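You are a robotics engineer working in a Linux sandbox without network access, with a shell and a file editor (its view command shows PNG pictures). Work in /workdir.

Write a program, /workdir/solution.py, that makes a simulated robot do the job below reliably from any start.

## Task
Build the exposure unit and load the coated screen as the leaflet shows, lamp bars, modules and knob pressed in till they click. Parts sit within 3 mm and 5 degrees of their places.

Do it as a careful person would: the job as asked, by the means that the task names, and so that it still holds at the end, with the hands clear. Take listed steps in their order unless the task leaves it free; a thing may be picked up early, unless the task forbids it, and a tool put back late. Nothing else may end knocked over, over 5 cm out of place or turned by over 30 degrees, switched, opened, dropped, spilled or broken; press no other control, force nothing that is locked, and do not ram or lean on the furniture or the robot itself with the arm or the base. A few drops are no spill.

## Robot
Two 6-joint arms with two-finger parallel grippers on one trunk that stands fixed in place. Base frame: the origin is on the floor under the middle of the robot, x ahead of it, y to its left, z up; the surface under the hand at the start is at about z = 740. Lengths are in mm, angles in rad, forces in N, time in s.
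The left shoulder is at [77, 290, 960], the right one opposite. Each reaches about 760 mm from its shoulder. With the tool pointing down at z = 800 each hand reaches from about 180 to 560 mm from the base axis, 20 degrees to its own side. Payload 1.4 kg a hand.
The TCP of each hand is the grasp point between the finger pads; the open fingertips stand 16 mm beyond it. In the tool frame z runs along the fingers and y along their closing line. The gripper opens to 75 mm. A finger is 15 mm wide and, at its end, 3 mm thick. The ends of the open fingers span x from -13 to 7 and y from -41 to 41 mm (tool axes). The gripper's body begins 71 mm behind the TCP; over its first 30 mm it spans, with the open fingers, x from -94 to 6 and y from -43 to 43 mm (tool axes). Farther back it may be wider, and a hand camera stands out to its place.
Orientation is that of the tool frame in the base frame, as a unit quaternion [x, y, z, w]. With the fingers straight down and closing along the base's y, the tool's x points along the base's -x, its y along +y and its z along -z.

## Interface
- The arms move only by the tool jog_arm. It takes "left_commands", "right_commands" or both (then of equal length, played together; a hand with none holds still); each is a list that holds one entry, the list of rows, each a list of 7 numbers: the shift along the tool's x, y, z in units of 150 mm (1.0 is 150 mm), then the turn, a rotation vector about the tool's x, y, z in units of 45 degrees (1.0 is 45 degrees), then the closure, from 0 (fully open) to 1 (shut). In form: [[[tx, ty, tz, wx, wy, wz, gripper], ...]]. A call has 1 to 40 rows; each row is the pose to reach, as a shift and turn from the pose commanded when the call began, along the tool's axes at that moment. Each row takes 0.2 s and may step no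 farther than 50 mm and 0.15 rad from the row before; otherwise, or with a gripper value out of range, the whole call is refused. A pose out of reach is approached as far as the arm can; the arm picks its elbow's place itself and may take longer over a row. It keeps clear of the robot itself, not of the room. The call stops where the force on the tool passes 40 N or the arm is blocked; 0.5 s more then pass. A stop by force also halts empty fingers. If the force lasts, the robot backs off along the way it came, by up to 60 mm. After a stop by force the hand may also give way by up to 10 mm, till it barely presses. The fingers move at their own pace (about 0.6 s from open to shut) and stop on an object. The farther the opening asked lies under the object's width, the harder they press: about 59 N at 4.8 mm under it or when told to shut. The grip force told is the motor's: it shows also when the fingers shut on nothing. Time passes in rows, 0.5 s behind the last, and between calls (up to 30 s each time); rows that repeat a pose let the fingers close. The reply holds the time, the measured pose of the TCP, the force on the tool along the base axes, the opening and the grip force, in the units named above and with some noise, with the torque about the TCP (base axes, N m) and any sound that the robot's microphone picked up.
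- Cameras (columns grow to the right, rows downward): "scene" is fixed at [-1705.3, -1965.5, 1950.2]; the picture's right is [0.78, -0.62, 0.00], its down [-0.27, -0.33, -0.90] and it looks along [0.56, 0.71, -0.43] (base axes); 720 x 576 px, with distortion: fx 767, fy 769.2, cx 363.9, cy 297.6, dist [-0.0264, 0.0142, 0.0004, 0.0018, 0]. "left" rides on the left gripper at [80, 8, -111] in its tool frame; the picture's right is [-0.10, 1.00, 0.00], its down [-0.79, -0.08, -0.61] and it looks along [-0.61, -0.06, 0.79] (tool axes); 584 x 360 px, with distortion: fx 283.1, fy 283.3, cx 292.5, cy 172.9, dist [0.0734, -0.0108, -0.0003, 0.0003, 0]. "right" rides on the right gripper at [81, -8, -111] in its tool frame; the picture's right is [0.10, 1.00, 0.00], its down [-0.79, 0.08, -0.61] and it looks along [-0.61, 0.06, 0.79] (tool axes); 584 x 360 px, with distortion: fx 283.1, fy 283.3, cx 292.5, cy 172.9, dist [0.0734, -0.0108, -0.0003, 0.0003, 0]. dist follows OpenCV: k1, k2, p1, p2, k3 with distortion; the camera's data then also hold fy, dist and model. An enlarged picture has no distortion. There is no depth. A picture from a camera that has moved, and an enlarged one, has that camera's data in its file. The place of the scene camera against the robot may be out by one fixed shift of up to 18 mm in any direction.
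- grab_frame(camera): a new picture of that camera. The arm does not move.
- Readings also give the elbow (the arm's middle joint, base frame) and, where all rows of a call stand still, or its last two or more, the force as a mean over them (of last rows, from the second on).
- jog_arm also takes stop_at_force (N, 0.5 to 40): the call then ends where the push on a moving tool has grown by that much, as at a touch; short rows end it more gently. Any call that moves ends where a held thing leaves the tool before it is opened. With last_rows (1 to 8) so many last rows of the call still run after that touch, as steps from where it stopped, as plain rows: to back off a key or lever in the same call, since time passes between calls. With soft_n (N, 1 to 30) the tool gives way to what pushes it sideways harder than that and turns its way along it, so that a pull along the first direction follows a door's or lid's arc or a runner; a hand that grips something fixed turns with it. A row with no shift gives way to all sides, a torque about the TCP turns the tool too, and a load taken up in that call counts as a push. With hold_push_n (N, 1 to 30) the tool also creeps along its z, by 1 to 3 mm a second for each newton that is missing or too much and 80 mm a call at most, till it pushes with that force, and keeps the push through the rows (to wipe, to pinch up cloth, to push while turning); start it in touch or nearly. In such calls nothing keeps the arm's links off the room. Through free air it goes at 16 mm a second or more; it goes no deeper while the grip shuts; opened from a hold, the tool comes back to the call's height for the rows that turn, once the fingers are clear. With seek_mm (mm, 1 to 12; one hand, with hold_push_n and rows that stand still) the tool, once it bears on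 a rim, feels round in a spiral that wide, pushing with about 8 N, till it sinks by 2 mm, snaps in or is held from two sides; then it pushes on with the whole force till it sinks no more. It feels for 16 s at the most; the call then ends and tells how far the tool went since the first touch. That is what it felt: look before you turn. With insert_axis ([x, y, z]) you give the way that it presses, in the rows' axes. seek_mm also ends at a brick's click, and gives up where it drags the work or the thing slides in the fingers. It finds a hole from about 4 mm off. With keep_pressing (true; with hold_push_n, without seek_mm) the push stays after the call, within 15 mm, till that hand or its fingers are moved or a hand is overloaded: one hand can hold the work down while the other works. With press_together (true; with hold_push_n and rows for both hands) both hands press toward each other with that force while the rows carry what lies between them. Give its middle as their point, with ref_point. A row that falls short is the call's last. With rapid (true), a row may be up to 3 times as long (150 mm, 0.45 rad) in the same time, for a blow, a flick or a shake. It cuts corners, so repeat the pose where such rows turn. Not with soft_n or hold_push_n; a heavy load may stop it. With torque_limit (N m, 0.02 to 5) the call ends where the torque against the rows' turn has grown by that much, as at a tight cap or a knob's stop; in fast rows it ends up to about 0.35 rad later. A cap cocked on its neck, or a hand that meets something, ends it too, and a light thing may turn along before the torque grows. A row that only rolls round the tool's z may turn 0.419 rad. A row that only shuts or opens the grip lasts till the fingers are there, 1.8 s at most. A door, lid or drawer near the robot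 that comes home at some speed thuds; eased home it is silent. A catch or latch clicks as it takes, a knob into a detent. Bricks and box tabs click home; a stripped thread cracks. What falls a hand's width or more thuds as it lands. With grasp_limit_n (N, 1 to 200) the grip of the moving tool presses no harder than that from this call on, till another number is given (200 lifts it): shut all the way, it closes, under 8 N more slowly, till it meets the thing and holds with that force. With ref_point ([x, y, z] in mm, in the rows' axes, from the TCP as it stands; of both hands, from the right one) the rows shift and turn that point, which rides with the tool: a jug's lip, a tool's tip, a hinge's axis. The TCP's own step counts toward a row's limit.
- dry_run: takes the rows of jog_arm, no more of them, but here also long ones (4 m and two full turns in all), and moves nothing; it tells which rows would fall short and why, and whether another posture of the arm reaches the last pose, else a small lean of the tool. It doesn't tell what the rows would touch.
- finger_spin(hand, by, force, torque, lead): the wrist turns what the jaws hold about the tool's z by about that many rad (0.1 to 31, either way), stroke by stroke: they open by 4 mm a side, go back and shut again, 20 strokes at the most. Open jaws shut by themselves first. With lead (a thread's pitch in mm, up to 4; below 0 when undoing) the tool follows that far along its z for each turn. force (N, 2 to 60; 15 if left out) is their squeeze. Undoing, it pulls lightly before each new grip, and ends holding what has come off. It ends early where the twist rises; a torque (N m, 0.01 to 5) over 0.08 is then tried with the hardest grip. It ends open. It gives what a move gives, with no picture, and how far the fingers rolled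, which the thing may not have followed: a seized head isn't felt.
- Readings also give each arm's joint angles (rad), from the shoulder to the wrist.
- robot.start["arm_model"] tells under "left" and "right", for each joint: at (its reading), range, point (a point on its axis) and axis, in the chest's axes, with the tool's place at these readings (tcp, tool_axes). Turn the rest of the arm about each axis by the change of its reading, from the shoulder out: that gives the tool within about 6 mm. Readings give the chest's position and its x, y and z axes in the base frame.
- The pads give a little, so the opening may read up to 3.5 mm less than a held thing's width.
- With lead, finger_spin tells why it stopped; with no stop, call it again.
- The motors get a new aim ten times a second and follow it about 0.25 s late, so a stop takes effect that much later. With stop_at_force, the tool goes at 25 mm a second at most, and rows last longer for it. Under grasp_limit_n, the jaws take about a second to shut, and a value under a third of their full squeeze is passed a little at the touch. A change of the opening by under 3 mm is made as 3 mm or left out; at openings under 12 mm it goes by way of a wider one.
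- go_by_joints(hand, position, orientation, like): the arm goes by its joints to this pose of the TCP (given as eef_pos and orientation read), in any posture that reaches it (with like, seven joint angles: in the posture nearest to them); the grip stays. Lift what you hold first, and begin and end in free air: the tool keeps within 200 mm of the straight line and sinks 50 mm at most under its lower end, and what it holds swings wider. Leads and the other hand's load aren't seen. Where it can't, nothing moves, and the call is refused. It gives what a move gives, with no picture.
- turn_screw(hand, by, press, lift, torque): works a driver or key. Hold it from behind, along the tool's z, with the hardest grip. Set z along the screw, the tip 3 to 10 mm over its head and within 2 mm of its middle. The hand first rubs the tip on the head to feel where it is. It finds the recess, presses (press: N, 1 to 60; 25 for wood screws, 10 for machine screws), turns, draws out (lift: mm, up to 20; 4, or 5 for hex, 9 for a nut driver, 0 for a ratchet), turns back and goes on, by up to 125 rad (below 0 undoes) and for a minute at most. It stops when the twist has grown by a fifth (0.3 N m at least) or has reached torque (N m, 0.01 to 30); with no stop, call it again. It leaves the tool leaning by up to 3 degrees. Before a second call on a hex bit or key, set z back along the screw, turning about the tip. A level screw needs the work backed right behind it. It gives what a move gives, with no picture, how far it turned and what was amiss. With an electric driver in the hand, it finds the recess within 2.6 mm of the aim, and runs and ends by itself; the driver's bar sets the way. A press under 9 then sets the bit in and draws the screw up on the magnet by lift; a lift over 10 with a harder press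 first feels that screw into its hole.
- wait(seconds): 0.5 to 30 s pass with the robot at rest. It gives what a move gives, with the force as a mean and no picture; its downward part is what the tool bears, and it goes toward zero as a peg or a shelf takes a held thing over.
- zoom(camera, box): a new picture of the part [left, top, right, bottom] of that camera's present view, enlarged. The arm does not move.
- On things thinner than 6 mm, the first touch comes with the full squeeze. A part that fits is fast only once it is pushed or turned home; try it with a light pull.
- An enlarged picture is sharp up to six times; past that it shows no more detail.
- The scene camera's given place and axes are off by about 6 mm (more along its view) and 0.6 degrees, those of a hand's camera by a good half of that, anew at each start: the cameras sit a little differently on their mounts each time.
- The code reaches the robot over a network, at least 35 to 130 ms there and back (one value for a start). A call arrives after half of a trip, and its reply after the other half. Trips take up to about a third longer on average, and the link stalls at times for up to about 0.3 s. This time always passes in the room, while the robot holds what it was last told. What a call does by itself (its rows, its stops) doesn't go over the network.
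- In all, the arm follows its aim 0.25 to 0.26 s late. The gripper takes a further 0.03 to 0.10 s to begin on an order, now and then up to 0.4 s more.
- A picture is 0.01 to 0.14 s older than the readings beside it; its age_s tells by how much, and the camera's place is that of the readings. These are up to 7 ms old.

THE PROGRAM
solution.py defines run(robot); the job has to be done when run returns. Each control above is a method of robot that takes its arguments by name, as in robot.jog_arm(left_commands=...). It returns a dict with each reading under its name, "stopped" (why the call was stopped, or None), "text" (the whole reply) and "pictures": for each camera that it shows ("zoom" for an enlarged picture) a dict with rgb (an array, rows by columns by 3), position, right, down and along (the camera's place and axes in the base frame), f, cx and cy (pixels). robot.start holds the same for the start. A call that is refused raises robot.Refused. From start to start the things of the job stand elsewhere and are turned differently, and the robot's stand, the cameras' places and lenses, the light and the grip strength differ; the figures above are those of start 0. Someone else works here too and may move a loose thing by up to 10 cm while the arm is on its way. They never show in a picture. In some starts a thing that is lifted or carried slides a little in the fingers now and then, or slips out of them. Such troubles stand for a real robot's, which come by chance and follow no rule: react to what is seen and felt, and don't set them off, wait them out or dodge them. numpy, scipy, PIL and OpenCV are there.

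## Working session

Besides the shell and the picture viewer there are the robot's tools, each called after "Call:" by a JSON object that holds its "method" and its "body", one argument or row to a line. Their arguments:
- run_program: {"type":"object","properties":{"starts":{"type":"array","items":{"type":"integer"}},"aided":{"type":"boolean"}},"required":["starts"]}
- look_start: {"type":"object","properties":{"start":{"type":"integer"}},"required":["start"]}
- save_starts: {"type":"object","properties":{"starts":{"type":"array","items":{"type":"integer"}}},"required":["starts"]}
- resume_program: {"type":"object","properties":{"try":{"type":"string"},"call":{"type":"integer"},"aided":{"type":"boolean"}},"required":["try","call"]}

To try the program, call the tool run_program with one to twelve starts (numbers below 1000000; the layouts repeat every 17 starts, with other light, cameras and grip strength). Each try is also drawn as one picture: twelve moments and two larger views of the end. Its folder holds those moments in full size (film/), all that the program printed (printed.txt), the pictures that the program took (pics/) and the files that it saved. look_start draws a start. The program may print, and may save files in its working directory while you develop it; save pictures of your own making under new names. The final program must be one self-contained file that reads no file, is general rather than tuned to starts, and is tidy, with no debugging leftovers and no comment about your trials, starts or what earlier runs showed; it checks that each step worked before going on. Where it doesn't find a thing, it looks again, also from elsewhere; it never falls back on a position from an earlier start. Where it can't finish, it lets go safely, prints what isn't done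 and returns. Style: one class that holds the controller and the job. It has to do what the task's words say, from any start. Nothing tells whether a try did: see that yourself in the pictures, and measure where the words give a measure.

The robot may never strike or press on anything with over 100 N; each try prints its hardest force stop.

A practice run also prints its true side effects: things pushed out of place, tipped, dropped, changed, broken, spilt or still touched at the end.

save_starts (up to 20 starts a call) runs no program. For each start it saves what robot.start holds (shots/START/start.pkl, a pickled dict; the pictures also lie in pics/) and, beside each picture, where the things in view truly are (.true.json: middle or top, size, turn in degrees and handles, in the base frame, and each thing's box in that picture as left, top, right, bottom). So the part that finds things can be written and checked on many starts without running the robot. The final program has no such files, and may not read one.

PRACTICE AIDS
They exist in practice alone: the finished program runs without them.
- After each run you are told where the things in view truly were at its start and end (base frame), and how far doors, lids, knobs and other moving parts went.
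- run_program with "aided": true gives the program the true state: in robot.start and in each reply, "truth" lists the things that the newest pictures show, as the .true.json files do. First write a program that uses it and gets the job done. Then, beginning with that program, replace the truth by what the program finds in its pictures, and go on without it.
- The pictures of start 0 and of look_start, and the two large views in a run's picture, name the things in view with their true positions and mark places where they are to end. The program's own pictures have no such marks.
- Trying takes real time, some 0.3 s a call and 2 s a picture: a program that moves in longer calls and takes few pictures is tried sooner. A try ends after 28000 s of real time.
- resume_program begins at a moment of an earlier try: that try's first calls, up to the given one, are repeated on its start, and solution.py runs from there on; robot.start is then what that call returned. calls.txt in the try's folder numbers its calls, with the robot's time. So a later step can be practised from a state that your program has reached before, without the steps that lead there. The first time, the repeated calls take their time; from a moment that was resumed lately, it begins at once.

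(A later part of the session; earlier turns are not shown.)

Call:
{"method": "run_program", "body": {
  "starts": [0,1,2,5,6,7,8,9,10,12,13,14],
  "aided": true
}}

```text
start 0: the program ran to its end; ended at 1609 s after 1008 calls; force stops 0; side effects: none; picture: runs/024_start0/film.png
truly, at the start (base frame, mm): exposure unit case middle [464.0, 43.0, 759.0], turned -92.0 degrees; corner post middle [509.0, 194.0, 767.0], turned 175.0 degrees; corner post middle [381.0, 253.0, 780.0], turned -90.0 degrees; corner post middle [298.0, 181.0, 748.0], turned -171.0 degrees; corner post middle [290.0, 234.0, 780.0], turned -90.0 degrees; framed glass pane middle [592.0, 409.0, 755.0], turned -39.0 degrees; coated screen middle [349.0, 394.0, 758.0], turned -135.0 degrees; pressure pad middle [570.0, -190.0, 780.0], turned -90.0 degrees; ring weight middle [418.0, -314.0, 760.0], turned -16.0 degrees; lamp bar middle [485.0, -190.0, 757.0], turned -90.0 degrees; lamp bar middle [441.0, -190.0, 757.0], turned -90.0 degrees; lamp bar middle [397.0, -190.0, 757.0], turned -90.0 degrees; lamp bar middle [302.0, -247.0, 757.0], turned 179.0 degrees; lamp driver middle [637.0, -384.0, 758.0], turned -149.0 degrees; cooling fan middle [266.0, -359.0, 756.0], turned -161.0 degrees; switch module middle [520.0, -347.0, 760.0], turned -56.0 degrees
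truly, at the end (base frame, mm): exposure unit case middle [434.0, 48.0, 759.0], turned -91.0 degrees; corner post middle [365.0, 175.0, 783.0], turned 97.0 degrees; corner post middle [507.0, 173.0, 783.0], turned 79.0 degrees; corner post middle [504.0, 1.0, 783.0], turned -21.0 degrees; corner post middle [362.0, 3.0, 783.0], turned -146.0 degrees; framed glass pane middle [436.0, 88.0, 813.0], turned -91.0 degrees; coated screen middle [438.0, 89.0, 819.0], turned 89.0 degrees; pressure pad middle [436.0, 88.0, 843.0], turned 89.0 degrees; ring weight middle [436.0, 87.0, 845.0], turned 165.0 degrees; lamp bar middle [417.0, 88.0, 760.0], turned -91.0 degrees; lamp bar middle [453.0, 88.0, 760.0], turned -91.0 degrees; lamp bar middle [489.0, 87.0, 760.0], turned -91.0 degrees; lamp bar middle [381.0, 89.0, 760.0], turned -91.0 degrees; lamp driver middle [501.0, -53.0, 781.0], turned -91.0 degrees; cooling fan middle [445.0, -52.0, 775.0], turned -91.0 degrees; switch module middle [371.0, -33.0, 777.0], turned -91.0 degrees
The unit is built and the screen is loaded.

start 1: the program ran to its end; ended at 3054 s after 1984 calls; force stops 0; side effects: none; picture: runs/024_start1/film.png
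truly, at the start (base frame, mm): exposure unit case middle [533.0, 40.0, 759.0], turned -92.0 degrees; corner post middle [368.0, 211.0, 771.0], turned -28.0 degrees; corner post middle [290.0, 237.0, 780.0], turned -17.0 degrees; corner post middle [482.0, 241.0, 780.0], turned 17.0 degrees; corner post middle [415.0, 195.0, 748.0], turned 6.0 degrees; framed glass pane middle [552.0, 382.0, 755.0], turned 7.0 degrees; coated screen middle [363.0, 396.0, 758.0], turned -84.0 degrees; pressure pad middle [570.0, -190.0, 780.0], turned -90.0 degrees; ring weight middle [624.0, -380.0, 757.0], turned -143.0 degrees; lamp bar middle [485.0, -190.0, 757.0], turned -90.0 degrees; lamp bar middle [319.0, -135.0, 757.0], turned -32.0 degrees; lamp bar middle [369.0, -311.0, 757.0], turned 180.0 degrees; lamp bar middle [422.0, -398.0, 747.0], turned -10.0 degrees; lamp driver middle [498.0, -306.0, 764.0], turned 47.0 degrees; cooling fan middle [343.0, -261.0, 758.0], turned -174.0 degrees; switch module middle [445.0, -191.0, 760.0], turned -173.0 degrees
truly, at the end (base frame, mm): exposure unit case middle [503.0, 40.0, 759.0], turned -91.0 degrees; corner post middle [576.0, 166.0, 783.0], turned -11.0 degrees; corner post middle [434.0, 167.0, 783.0], turned -155.0 degrees; corner post middle [432.0, -5.0, 783.0], turned -142.0 degrees; framed glass pane middle [503.0, 79.0, 813.0], turned -91.0 degrees; coated screen middle [501.0, 77.0, 819.0], turned 89.0 degrees; pressure pad middle [498.0, 74.0, 843.0], turned 89.0 degrees; ring weight middle [497.0, 74.0, 845.0], turned 18.0 degrees; lamp bar middle [522.0, 80.0, 760.0], turned -90.0 degrees; lamp bar middle [486.0, 81.0, 760.0], turned -91.0 degrees; lamp bar middle [450.0, 81.0, 760.0], turned -91.0 degrees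; lamp bar middle [558.0, 80.0, 760.0], turned -90.0 degrees; lamp driver middle [570.0, -60.0, 781.0], turned 90.0 degrees; cooling fan middle [514.0, -60.0, 775.0], turned 90.0 degrees; switch module middle [441.0, -41.0, 778.0], turned 89.0 degrees; timer knob middle [440.0, -81.0, 776.0], turned -92.0 degrees
Giving up.
Not in place: 1 x weight

start 2: the program ran to its end; ended at 1658 s after 972 calls; force stops 1, the hardest at 42 N; side effects: none; picture: runs/024_start2/film.png
truly, at the start (base frame, mm): exposure unit case middle [490.0, 104.0, 759.0], turned -89.0 degrees; corner post middle [311.0, 461.0, 771.0], turned 98.0 degrees; corner post middle [453.0, 388.0, 780.0], turned -59.0 degrees; corner post middle [343.0, 234.0, 748.0], turned 0.0 degrees; corner post middle [499.0, 310.0, 780.0], turned -92.0 degrees; framed glass pane middle [626.0, 487.0, 755.0], turned 155.0 degrees; coated screen middle [419.0, 506.0, 758.0], turned 90.0 degrees; pressure pad middle [610.0, -150.0, 780.0], turned -84.0 degrees; ring weight middle [687.0, -323.0, 758.0], turned -16.0 degrees; lamp bar middle [526.0, -159.0, 757.0], turned -84.0 degrees; lamp bar middle [482.0, -163.0, 757.0], turned -84.0 degrees; lamp bar middle [335.0, -79.0, 754.0], turned -60.0 degrees; lamp bar middle [356.0, -218.0, 757.0], turned -8.0 degrees; lamp driver middle [554.0, -324.0, 764.0], turned -25.0 degrees; cooling fan middle [474.0, -294.0, 758.0], turned -84.0 degrees; switch module middle [376.0, -327.0, 760.0], turned -176.0 degrees
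truly, at the end (base frame, mm): exposure unit case middle [466.0, 102.0, 759.0], turned -90.0 degrees; corner post middle [536.0, 229.0, 783.0], turned -133.0 degrees; corner post middle [394.0, 228.0, 783.0], turned -45.0 degrees; corner post middle [538.0, 57.0, 783.0], turned 150.0 degrees; corner post middle [395.0, 56.0, 783.0], turned -80.0 degrees; framed glass pane middle [467.0, 142.0, 813.0], turned 91.0 degrees; coated screen middle [467.0, 140.0, 819.0], turned -89.0 degrees; pressure pad middle [467.0, 142.0, 843.0], turned 90.0 degrees; ring weight middle [467.0, 142.0, 845.0], turned 67.0 degrees; lamp bar middle [448.0, 142.0, 760.0], turned -90.0 degrees; lamp bar middle [520.0, 143.0, 760.0], turned 90.0 degrees; lamp bar middle [484.0, 143.0, 760.0], turned 90.0 degrees; lamp bar middle [412.0, 142.0, 760.0], turned 91.0 degrees; lamp driver middle [535.0, 3.0, 781.0], turned -90.0 degrees; cooling fan middle [479.0, 2.0, 775.0], turned 0.0 degrees; switch module middle [405.0, 20.0, 778.0], turned -90.0 degrees
The unit is built and the screen is loaded.

start 5: the program ran to its end; ended at 1499 s after 837 calls; force stops 0; side effects: none; picture: runs/024_start5/film.png
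truly, at the start (base frame, mm): exposure unit case middle [530.0, 210.0, 759.0], turned -89.0 degrees; corner post middle [670.0, 360.0, 771.0], turned 53.0 degrees; corner post middle [385.0, 362.0, 771.0], turned -106.0 degrees; corner post middle [454.0, 469.0, 780.0], turned 171.0 degrees; framed glass pane middle [650.0, 562.0, 755.0], turned -172.0 degrees; coated screen middle [377.0, 588.0, 758.0], turned -109.0 degrees; pressure pad middle [617.0, -39.0, 780.0], turned -92.0 degrees; ring weight middle [644.0, -224.0, 759.0], turned 135.0 degrees; lamp bar middle [297.0, -177.0, 747.0], turned -88.0 degrees; lamp bar middle [513.0, -14.0, 757.0], turned 62.0 degrees; lamp bar middle [444.0, -31.0, 757.0], turned -92.0 degrees; lamp bar middle [340.0, -10.0, 757.0], turned -144.0 degrees; lamp driver middle [674.0, -151.0, 763.0], turned 8.0 degrees; cooling fan middle [407.0, -218.0, 756.0], turned -78.0 degrees; switch module middle [560.0, -160.0, 760.0], turned -21.0 degrees; timer knob middle [499.0, -238.0, 751.0], turned 3.0 degrees
truly, at the end (base frame, mm): exposure unit case middle [398.0, 210.0, 759.0], turned -89.0 degrees; corner post middle [670.0, 360.0, 771.0], turned 53.0 degrees; corner post middle [385.0, 362.0, 771.0], turned -106.0 degrees; corner post middle [454.0, 469.0, 780.0], turned 171.0 degrees; framed glass pane middle [650.0, 562.0, 755.0], turned -172.0 degrees; coated screen middle [377.0, 588.0, 758.0], turned -109.0 degrees; pressure pad middle [617.0, -39.0, 780.0], turned -92.0 degrees; ring weight middle [644.0, -225.0, 759.0], turned 135.0 degrees; lamp bar middle [411.0, -97.0, 756.0], turned 58.0 degrees; lamp bar middle [416.0, 250.0, 760.0], turned 91.0 degrees; lamp bar middle [380.0, 250.0, 760.0], turned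 -89.0 degrees; lamp bar middle [344.0, 249.0, 760.0], turned 91.0 degrees; lamp driver middle [674.0, -151.0, 762.0], turned 7.0 degrees; cooling fan middle [407.0, -219.0, 755.0], turned -79.0 degrees; switch module middle [560.0, -160.0, 760.0], turned -21.0 degrees; timer knob middle [499.0, -238.0, 751.0], turned 3.0 degrees
Giving up.
Not in place: 1 x bar, 1 x fan, 1 x driver, 1 x knob, 1 x switch, 4 x post, 1 x pane, 1 x screen, 1 x pad, 1 x weight

start 6: the program ran to its end; ended at 1277 s after 739 calls; force stops 0; side effects: none; picture: runs/024_start6/film.png
truly, at the start (base frame, mm): exposure unit case middle [531.0, -1.0, 759.0], turned -90.0 degrees; corner post middle [561.0, 147.0, 770.0], turned -128.0 degrees; corner post middle [311.0, 226.0, 771.0], turned -44.0 degrees; corner post middle [310.0, 342.0, 771.0], turned 170.0 degrees; corner post middle [517.0, 146.0, 770.0], turned -13.0 degrees; framed glass pane middle [590.0, 295.0, 755.0], turned -90.0 degrees; coated screen middle [405.0, 330.0, 758.0], turned -90.0 degrees; pressure pad middle [614.0, -263.0, 780.0], turned -94.0 degrees; ring weight middle [592.0, -413.0, 760.0], turned -150.0 degrees; lamp bar middle [332.0, -176.0, 757.0], turned 118.0 degrees; lamp bar middle [482.0, -280.0, 757.0], turned 74.0 degrees; lamp bar middle [534.0, -271.0, 757.0], turned -103.0 degrees; lamp bar middle [407.0, -282.0, 757.0], turned -98.0 degrees; lamp driver middle [526.0, -388.0, 764.0], turned -94.0 degrees; cooling fan middle [466.0, -402.0, 758.0], turned 93.0 degrees; switch module middle [361.0, -406.0, 760.0], turned 112.0 degrees
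truly, at the end (base frame, mm): exposure unit case middle [505.0, 7.0, 759.0], turned -90.0 degrees; corner post middle [576.0, 133.0, 783.0], turned -144.0 degrees; corner post middle [576.0, -39.0, 783.0], turned 66.0 degrees; corner post middle [434.0, 132.0, 783.0], turned 27.0 degrees; corner post middle [434.0, -39.0, 783.0], turned 106.0 degrees; framed glass pane middle [505.0, 45.0, 813.0], turned -90.0 degrees; coated screen middle [433.0, 341.0, 758.0], turned -90.0 degrees; pressure pad middle [615.0, -263.0, 780.0], turned -94.0 degrees; ring weight middle [592.0, -413.0, 760.0], turned -150.0 degrees; lamp bar middle [559.0, 47.0, 760.0], turned 90.0 degrees; lamp bar middle [451.0, 47.0, 760.0], turned 90.0 degrees; lamp bar middle [523.0, 47.0, 760.0], turned -90.0 degrees; lamp bar middle [487.0, 47.0, 760.0], turned -90.0 degrees; lamp driver middle [573.0, -93.0, 781.0], turned 90.0 degrees; cooling fan middle [517.0, -93.0, 775.0], turned 0.0 degrees; switch module middle [443.0, -75.0, 778.0], turned 90.0 degrees
Giving up.
Not in place: 1 x screen, 1 x pad, 1 x weight

start 7: the program ran to its end; ended at 1805 s after 1118 calls; force stops 0; side effects: none; picture: runs/024_start7/film.png
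truly, at the start (base frame, mm): exposure unit case middle [512.0, 195.0, 759.0], turned -89.0 degrees; corner post middle [441.0, 435.0, 780.0], turned -135.0 degrees; corner post middle [413.0, 383.0, 771.0], turned -3.0 degrees; corner post middle [315.0, 558.0, 771.0], turned 59.0 degrees; corner post middle [350.0, 387.0, 771.0], turned 136.0 degrees; framed glass pane middle [615.0, 583.0, 755.0], turned 81.0 degrees; coated screen middle [412.0, 574.0, 758.0], turned -91.0 degrees; pressure pad middle [615.0, -58.0, 780.0], turned -74.0 degrees; ring weight middle [691.0, -196.0, 757.0], turned 65.0 degrees; lamp bar middle [535.0, -40.0, 757.0], turned -90.0 degrees; lamp bar middle [491.0, -40.0, 757.0], turned -90.0 degrees; lamp bar middle [447.0, -40.0, 757.0], turned -90.0 degrees; lamp bar middle [354.0, 25.0, 757.0], turned 118.0 degrees; lamp driver middle [543.0, -191.0, 764.0], turned 28.0 degrees; cooling fan middle [368.0, -81.0, 758.0], turned 44.0 degrees; switch module middle [328.0, -182.0, 760.0], turned 133.0 degrees
truly, at the end (base frame, mm): exposure unit case middle [490.0, 194.0, 759.0], turned -88.0 degrees; corner post middle [420.0, 146.0, 783.0], turned 101.0 degrees; corner post middle [415.0, 318.0, 783.0], turned 171.0 degrees; corner post middle [562.0, 151.0, 783.0], turned 13.0 degrees; corner post middle [556.0, 323.0, 783.0], turned -13.0 degrees; framed glass pane middle [487.0, 235.0, 813.0], turned 92.0 degrees; coated screen middle [487.0, 235.0, 819.0], turned -88.0 degrees; pressure pad middle [487.0, 235.0, 843.0], turned 92.0 degrees; ring weight middle [488.0, 236.0, 845.0], turned -38.0 degrees; lamp bar middle [506.0, 235.0, 760.0], turned 92.0 degrees; lamp bar middle [434.0, 233.0, 760.0], turned 92.0 degrees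; lamp bar middle [470.0, 234.0, 760.0], turned -88.0 degrees; lamp bar middle [542.0, 236.0, 760.0], turned -88.0 degrees; lamp driver middle [561.0, 97.0, 781.0], turned -88.0 degrees; cooling fan middle [505.0, 95.0, 775.0], turned -178.0 degrees; switch module middle [430.0, 111.0, 778.0], turned 92.0 degrees
The unit is built and the screen is loaded.

start 8: the program ran to its end; ended at 1905 s after 1087 calls; force stops 0; side effects: none; picture: runs/024_start8/film.png
truly, at the start (base frame, mm): exposure unit case middle [500.0, 50.0, 759.0], turned -90.0 degrees; corner post middle [349.0, 205.0, 771.0], turned 64.0 degrees; corner post middle [386.0, 268.0, 780.0], turned -143.0 degrees; corner post middle [461.0, 211.0, 771.0], turned 88.0 degrees; corner post middle [563.0, 290.0, 780.0], turned 106.0 degrees; framed glass pane middle [606.0, 419.0, 755.0], turned -15.0 degrees; coated screen middle [397.0, 435.0, 758.0], turned 72.0 degrees; pressure pad middle [621.0, -219.0, 780.0], turned -93.0 degrees; ring weight middle [387.0, -366.0, 760.0], turned -171.0 degrees; lamp bar middle [537.0, -215.0, 757.0], turned -93.0 degrees; lamp bar middle [493.0, -213.0, 757.0], turned -93.0 degrees; lamp bar middle [449.0, -211.0, 757.0], turned -93.0 degrees; lamp bar middle [341.0, -194.0, 757.0], turned -89.0 degrees; lamp driver middle [401.0, -240.0, 764.0], turned -103.0 degrees; cooling fan middle [662.0, -371.0, 758.0], turned -147.0 degrees; switch module middle [517.0, -350.0, 760.0], turned -155.0 degrees
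truly, at the end (base frame, mm): exposure unit case middle [469.0, 57.0, 759.0], turned -90.0 degrees; corner post middle [398.0, 12.0, 783.0], turned 152.0 degrees; corner post middle [399.0, 184.0, 783.0], turned 40.0 degrees; corner post middle [541.0, 183.0, 783.0], turned -146.0 degrees; corner post middle [540.0, 11.0, 783.0], turned -78.0 degrees; framed glass pane middle [470.0, 98.0, 813.0], turned -90.0 degrees; coated screen middle [469.0, 98.0, 819.0], turned -90.0 degrees; pressure pad middle [470.0, 98.0, 843.0], turned -90.0 degrees; ring weight middle [470.0, 98.0, 845.0], turned 68.0 degrees; lamp bar middle [487.0, 97.0, 760.0], turned -90.0 degrees; lamp bar middle [523.0, 97.0, 760.0], turned -90.0 degrees; lamp bar middle [451.0, 97.0, 760.0], turned -90.0 degrees; lamp bar middle [415.0, 98.0, 760.0], turned -90.0 degrees; lamp driver middle [537.0, -43.0, 781.0], turned -90.0 degrees; cooling fan middle [481.0, -43.0, 775.0], turned -179.0 degrees; switch module middle [407.0, -24.0, 778.0], turned -90.0 degrees
The unit is built and the screen is loaded.

start 9: the program ran to its end; ended at 1533 s after 859 calls; force stops 0; side effects: none; picture: runs/024_start9/film.png
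truly, at the start (base frame, mm): exposure unit case middle [509.0, 236.0, 759.0], turned 0.0 degrees; corner post middle [634.0, 416.0, 780.0], turned 71.0 degrees; corner post middle [594.0, 378.0, 780.0], turned -70.0 degrees; corner post middle [334.0, 266.0, 771.0], turned -17.0 degrees; corner post middle [409.0, 344.0, 767.0], turned -125.0 degrees; framed glass pane middle [617.0, 578.0, 755.0], turned -41.0 degrees; coated screen middle [378.0, 532.0, 758.0], turned -116.0 degrees; pressure pad middle [617.0, -51.0, 780.0], turned -89.0 degrees; ring weight middle [622.0, -223.0, 760.0], turned 101.0 degrees; lamp bar middle [532.0, -54.0, 757.0], turned -89.0 degrees; lamp bar middle [490.0, -65.0, 757.0], turned 85.0 degrees; lamp bar middle [444.0, -56.0, 757.0], turned -89.0 degrees; lamp bar middle [400.0, -57.0, 757.0], turned -89.0 degrees; lamp driver middle [460.0, -166.0, 764.0], turned 147.0 degrees; cooling fan middle [330.0, -22.0, 758.0], turned 13.0 degrees; switch module middle [443.0, -231.0, 760.0], turned 138.0 degrees
truly, at the end (base frame, mm): exposure unit case middle [437.0, 235.0, 759.0], turned -1.0 degrees; corner post middle [483.0, 163.0, 783.0], turned 168.0 degrees; corner post middle [311.0, 165.0, 783.0], turned 32.0 degrees; corner post middle [312.0, 308.0, 783.0], turned 170.0 degrees; corner post middle [377.0, 357.0, 748.0], turned -88.0 degrees; framed glass pane middle [617.0, 578.0, 755.0], turned -41.0 degrees; coated screen middle [378.0, 532.0, 758.0], turned -116.0 degrees; pressure pad middle [617.0, -51.0, 780.0], turned -89.0 degrees; ring weight middle [622.0, -223.0, 760.0], turned 101.0 degrees; lamp bar middle [398.0, 253.0, 760.0], turned -1.0 degrees; lamp bar middle [398.0, 289.0, 760.0], turned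 -1.0 degrees; lamp bar middle [397.0, 217.0, 760.0], turned -1.0 degrees; lamp bar middle [397.0, 181.0, 760.0], turned -1.0 degrees; lamp driver middle [538.0, 302.0, 781.0], turned -180.0 degrees; cooling fan middle [537.0, 246.0, 775.0], turned 179.0 degrees; switch module middle [519.0, 172.0, 778.0], turned 90.0 degrees
Giving up.
Not in place: 1 x post, 1 x pane, 1 x screen, 1 x pad, 1 x weight

start 10: the program ran to its end; ended at 2009 s after 1179 calls; force stops 0; side effects: none; picture: runs/024_start10/film.png
truly, at the start (base frame, mm): exposure unit case middle [477.0, 25.0, 759.0], turned 0.0 degrees; corner post middle [573.0, 222.0, 780.0], turned 34.0 degrees; corner post middle [345.0, 280.0, 780.0], turned -109.0 degrees; corner post middle [279.0, 182.0, 748.0], turned -1.0 degrees; framed glass pane middle [567.0, 406.0, 755.0], turned 149.0 degrees; coated screen middle [355.0, 380.0, 758.0], turned -90.0 degrees; pressure pad middle [576.0, -204.0, 780.0], turned -90.0 degrees; ring weight middle [554.0, -314.0, 760.0], turned 1.0 degrees; lamp bar middle [491.0, -205.0, 757.0], turned -90.0 degrees; lamp bar middle [443.0, -176.0, 757.0], turned -77.0 degrees; lamp bar middle [403.0, -205.0, 757.0], turned -90.0 degrees; lamp bar middle [359.0, -205.0, 757.0], turned -90.0 degrees; lamp driver middle [289.0, -352.0, 764.0], turned -104.0 degrees; cooling fan middle [577.0, -382.0, 758.0], turned 52.0 degrees; switch module middle [616.0, -291.0, 760.0], turned -74.0 degrees; timer knob middle [392.0, -381.0, 758.0], turned 133.0 degrees
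truly, at the end (base frame, mm): exposure unit case middle [453.0, 20.0, 759.0], turned 1.0 degrees; corner post middle [326.0, 88.0, 783.0], turned -67.0 degrees; corner post middle [328.0, -53.0, 783.0], turned -33.0 degrees; corner post middle [501.0, -50.0, 783.0], turned -105.0 degrees; framed glass pane middle [414.0, 19.0, 813.0], turned -179.0 degrees; coated screen middle [414.0, 20.0, 819.0], turned 1.0 degrees; pressure pad middle [415.0, 20.0, 843.0], turned -178.0 degrees; ring weight middle [414.0, 20.0, 845.0], turned -112.0 degrees; lamp bar middle [414.0, 1.0, 760.0], turned -179.0 degrees; lamp bar middle [414.0, -35.0, 760.0], turned -178.0 degrees; lamp bar middle [413.0, 37.0, 760.0], turned -179.0 degrees; lamp bar middle [412.0, 73.0, 760.0], turned -179.0 degrees; lamp driver middle [552.0, 90.0, 781.0], turned -178.0 degrees; cooling fan middle [553.0, 34.0, 775.0], turned 1.0 degrees; switch module middle [536.0, -41.0, 778.0], turned 90.0 degrees; timer knob middle [576.0, -40.0, 776.0], turned 1.0 degrees
The unit is built and the screen is loaded.

start 12: the program ran to its end; ended at 1472 s after 870 calls; force stops 0; side effects: none; picture: runs/024_start12/film.png
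truly, at the start (base frame, mm): exposure unit case middle [356.0, -1.0, 759.0], turned -100.0 degrees; corner post middle [266.0, 345.0, 771.0], turned -157.0 degrees; corner post middle [421.0, 192.0, 780.0], turned 3.0 degrees; corner post middle [262.0, 278.0, 771.0], turned -123.0 degrees; corner post middle [326.0, 208.0, 780.0], turned -120.0 degrees; framed glass pane middle [548.0, 351.0, 755.0], turned 62.0 degrees; coated screen middle [355.0, 330.0, 758.0], turned -90.0 degrees; pressure pad middle [570.0, -240.0, 780.0], turned -90.0 degrees; ring weight middle [571.0, -409.0, 760.0], turned -159.0 degrees; lamp bar middle [314.0, -287.0, 757.0], turned -92.0 degrees; lamp bar middle [441.0, -240.0, 757.0], turned -90.0 degrees; lamp bar middle [397.0, -240.0, 757.0], turned -90.0 degrees; lamp bar middle [353.0, -240.0, 757.0], turned -90.0 degrees; lamp driver middle [417.0, -434.0, 761.0], turned -44.0 degrees; cooling fan middle [390.0, -354.0, 758.0], turned 90.0 degrees; switch module middle [286.0, -388.0, 760.0], turned 5.0 degrees
truly, at the end (base frame, mm): exposure unit case middle [356.0, -1.0, 759.0], turned -100.0 degrees; corner post middle [278.0, -34.0, 783.0], turned -140.0 degrees; corner post middle [418.0, -58.0, 783.0], turned 122.0 degrees; corner post middle [448.0, 111.0, 783.0], turned -67.0 degrees; corner post middle [308.0, 136.0, 783.0], turned -72.0 degrees; framed glass pane middle [363.0, 40.0, 813.0], turned -100.0 degrees; coated screen middle [364.0, 39.0, 819.0], turned -100.0 degrees; pressure pad middle [364.0, 39.0, 843.0], turned 80.0 degrees; ring weight middle [363.0, 40.0, 845.0], turned 112.0 degrees; lamp bar middle [381.0, 35.0, 760.0], turned -100.0 degrees; lamp bar middle [345.0, 41.0, 760.0], turned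 -100.0 degrees; lamp bar middle [416.0, 29.0, 760.0], turned -100.0 degrees; lamp bar middle [310.0, 48.0, 760.0], turned -100.0 degrees; lamp driver middle [406.0, -111.0, 781.0], turned 80.0 degrees; cooling fan middle [350.0, -102.0, 775.0], turned -10.0 degrees; switch module middle [280.0, -71.0, 778.0], turned -9.0 degrees
The unit is built and the screen is loaded.

start 13: the program ran to its end; ended at 1965 s after 1207 calls; force stops 2, the hardest at 54 N; side effects: none; picture: runs/024_start13/film.png
truly, at the start (base frame, mm): exposure unit case middle [425.0, 42.0, 759.0], turned 20.0 degrees; corner post middle [345.0, 178.0, 748.0], turned -4.0 degrees; corner post middle [593.0, 216.0, 780.0], turned -119.0 degrees; corner post middle [493.0, 210.0, 780.0], turned -88.0 degrees; corner post middle [393.0, 322.0, 780.0], turned -15.0 degrees; framed glass pane middle [584.0, 410.0, 755.0], turned -141.0 degrees; coated screen middle [352.0, 463.0, 758.0], turned 179.0 degrees; pressure pad middle [626.0, -263.0, 779.0], turned 175.0 degrees; ring weight middle [610.0, -378.0, 758.0], turned 168.0 degrees; lamp bar middle [528.0, -236.0, 757.0], turned -83.0 degrees; lamp bar middle [437.0, -201.0, 757.0], turned -96.0 degrees; lamp bar middle [393.0, -196.0, 757.0], turned -96.0 degrees; lamp bar middle [414.0, -320.0, 757.0], turned -178.0 degrees; lamp driver middle [306.0, -316.0, 764.0], turned -115.0 degrees; cooling fan middle [403.0, -373.0, 758.0], turned 167.0 degrees; switch module middle [339.0, -401.0, 752.0], turned -16.0 degrees
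truly, at the end (base frame, mm): exposure unit case middle [433.0, 54.0, 759.0], turned 18.0 degrees; corner post middle [499.0, 1.0, 783.0], turned 164.0 degrees; corner post middle [454.0, 136.0, 783.0], turned 80.0 degrees; corner post middle [335.0, -53.0, 783.0], turned 53.0 degrees; corner post middle [291.0, 82.0, 783.0], turned 140.0 degrees; framed glass pane middle [396.0, 42.0, 813.0], turned -162.0 degrees; coated screen middle [395.0, 40.0, 819.0], turned -162.0 degrees; pressure pad middle [397.0, 42.0, 843.0], turned 18.0 degrees; ring weight middle [396.0, 43.0, 845.0], turned 86.0 degrees; lamp bar middle [412.0, -10.0, 760.0], turned 19.0 degrees; lamp bar middle [389.0, 59.0, 760.0], turned -162.0 degrees; lamp bar middle [400.0, 24.0, 760.0], turned -161.0 degrees; lamp bar middle [378.0, 93.0, 760.0], turned -162.0 degrees; lamp driver middle [506.0, 150.0, 781.0], turned -162.0 degrees; cooling fan middle [524.0, 96.0, 776.0], turned -162.0 degrees; switch module middle [530.0, 21.0, 778.0], turned 109.0 degrees
The unit is built and the screen is loaded.

start 14: the program ran to its end; ended at 1559 s after 888 calls; force stops 0; side effects: none; picture: runs/024_start14/film.png
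truly, at the start (base frame, mm): exposure unit case middle [500.0, 0.0, 759.0], turned -90.0 degrees; corner post middle [588.0, 147.0, 770.0], turned -169.0 degrees; corner post middle [690.0, 251.0, 771.0], turned 101.0 degrees; corner post middle [356.0, 274.0, 780.0], turned -17.0 degrees; corner post middle [475.0, 147.0, 771.0], turned 147.0 degrees; framed glass pane middle [635.0, 374.0, 755.0], turned 10.0 degrees; coated screen middle [397.0, 406.0, 758.0], turned 6.0 degrees; pressure pad middle [620.0, -240.0, 780.0], turned -90.0 degrees; ring weight middle [620.0, -370.0, 760.0], turned -90.0 degrees; lamp bar middle [359.0, -225.0, 757.0], turned -85.0 degrees; lamp bar middle [490.0, -203.0, 757.0], turned -148.0 degrees; lamp bar middle [521.0, -418.0, 757.0], turned -177.0 degrees; lamp bar middle [403.0, -240.0, 757.0], turned -90.0 degrees; lamp driver middle [537.0, -354.0, 764.0], turned 133.0 degrees; cooling fan middle [689.0, -377.0, 755.0], turned -115.0 degrees; switch module middle [422.0, -351.0, 760.0], turned 145.0 degrees
truly, at the end (base frame, mm): exposure unit case middle [475.0, 7.0, 759.0], turned -90.0 degrees; corner post middle [546.0, -39.0, 783.0], turned -11.0 degrees; corner post middle [405.0, -39.0, 783.0], turned 103.0 degrees; corner post middle [404.0, 133.0, 783.0], turned -3.0 degrees; corner post middle [546.0, 134.0, 783.0], turned 34.0 degrees; framed glass pane middle [476.0, 48.0, 813.0], turned -89.0 degrees; coated screen middle [475.0, 49.0, 819.0], turned -89.0 degrees; pressure pad middle [475.0, 46.0, 843.0], turned -89.0 degrees; ring weight middle [475.0, 47.0, 845.0], turned -46.0 degrees; lamp bar middle [421.0, 47.0, 760.0], turned -90.0 degrees; lamp driver middle [544.0, -93.0, 781.0], turned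 90.0 degrees; cooling fan middle [488.0, -93.0, 775.0], turned -90.0 degrees; red peg middle [370.0, -500.0, 748.0], turned -20.0 degrees; red peg middle [370.0, -578.0, 748.0], turned 10.0 degrees; red peg middle [370.0, -656.0, 748.0], turned -8.0 degrees; parts board middle [500.0, 295.0, 750.0], turned -90.0 degrees
The unit is built and the screen is loaded.
```

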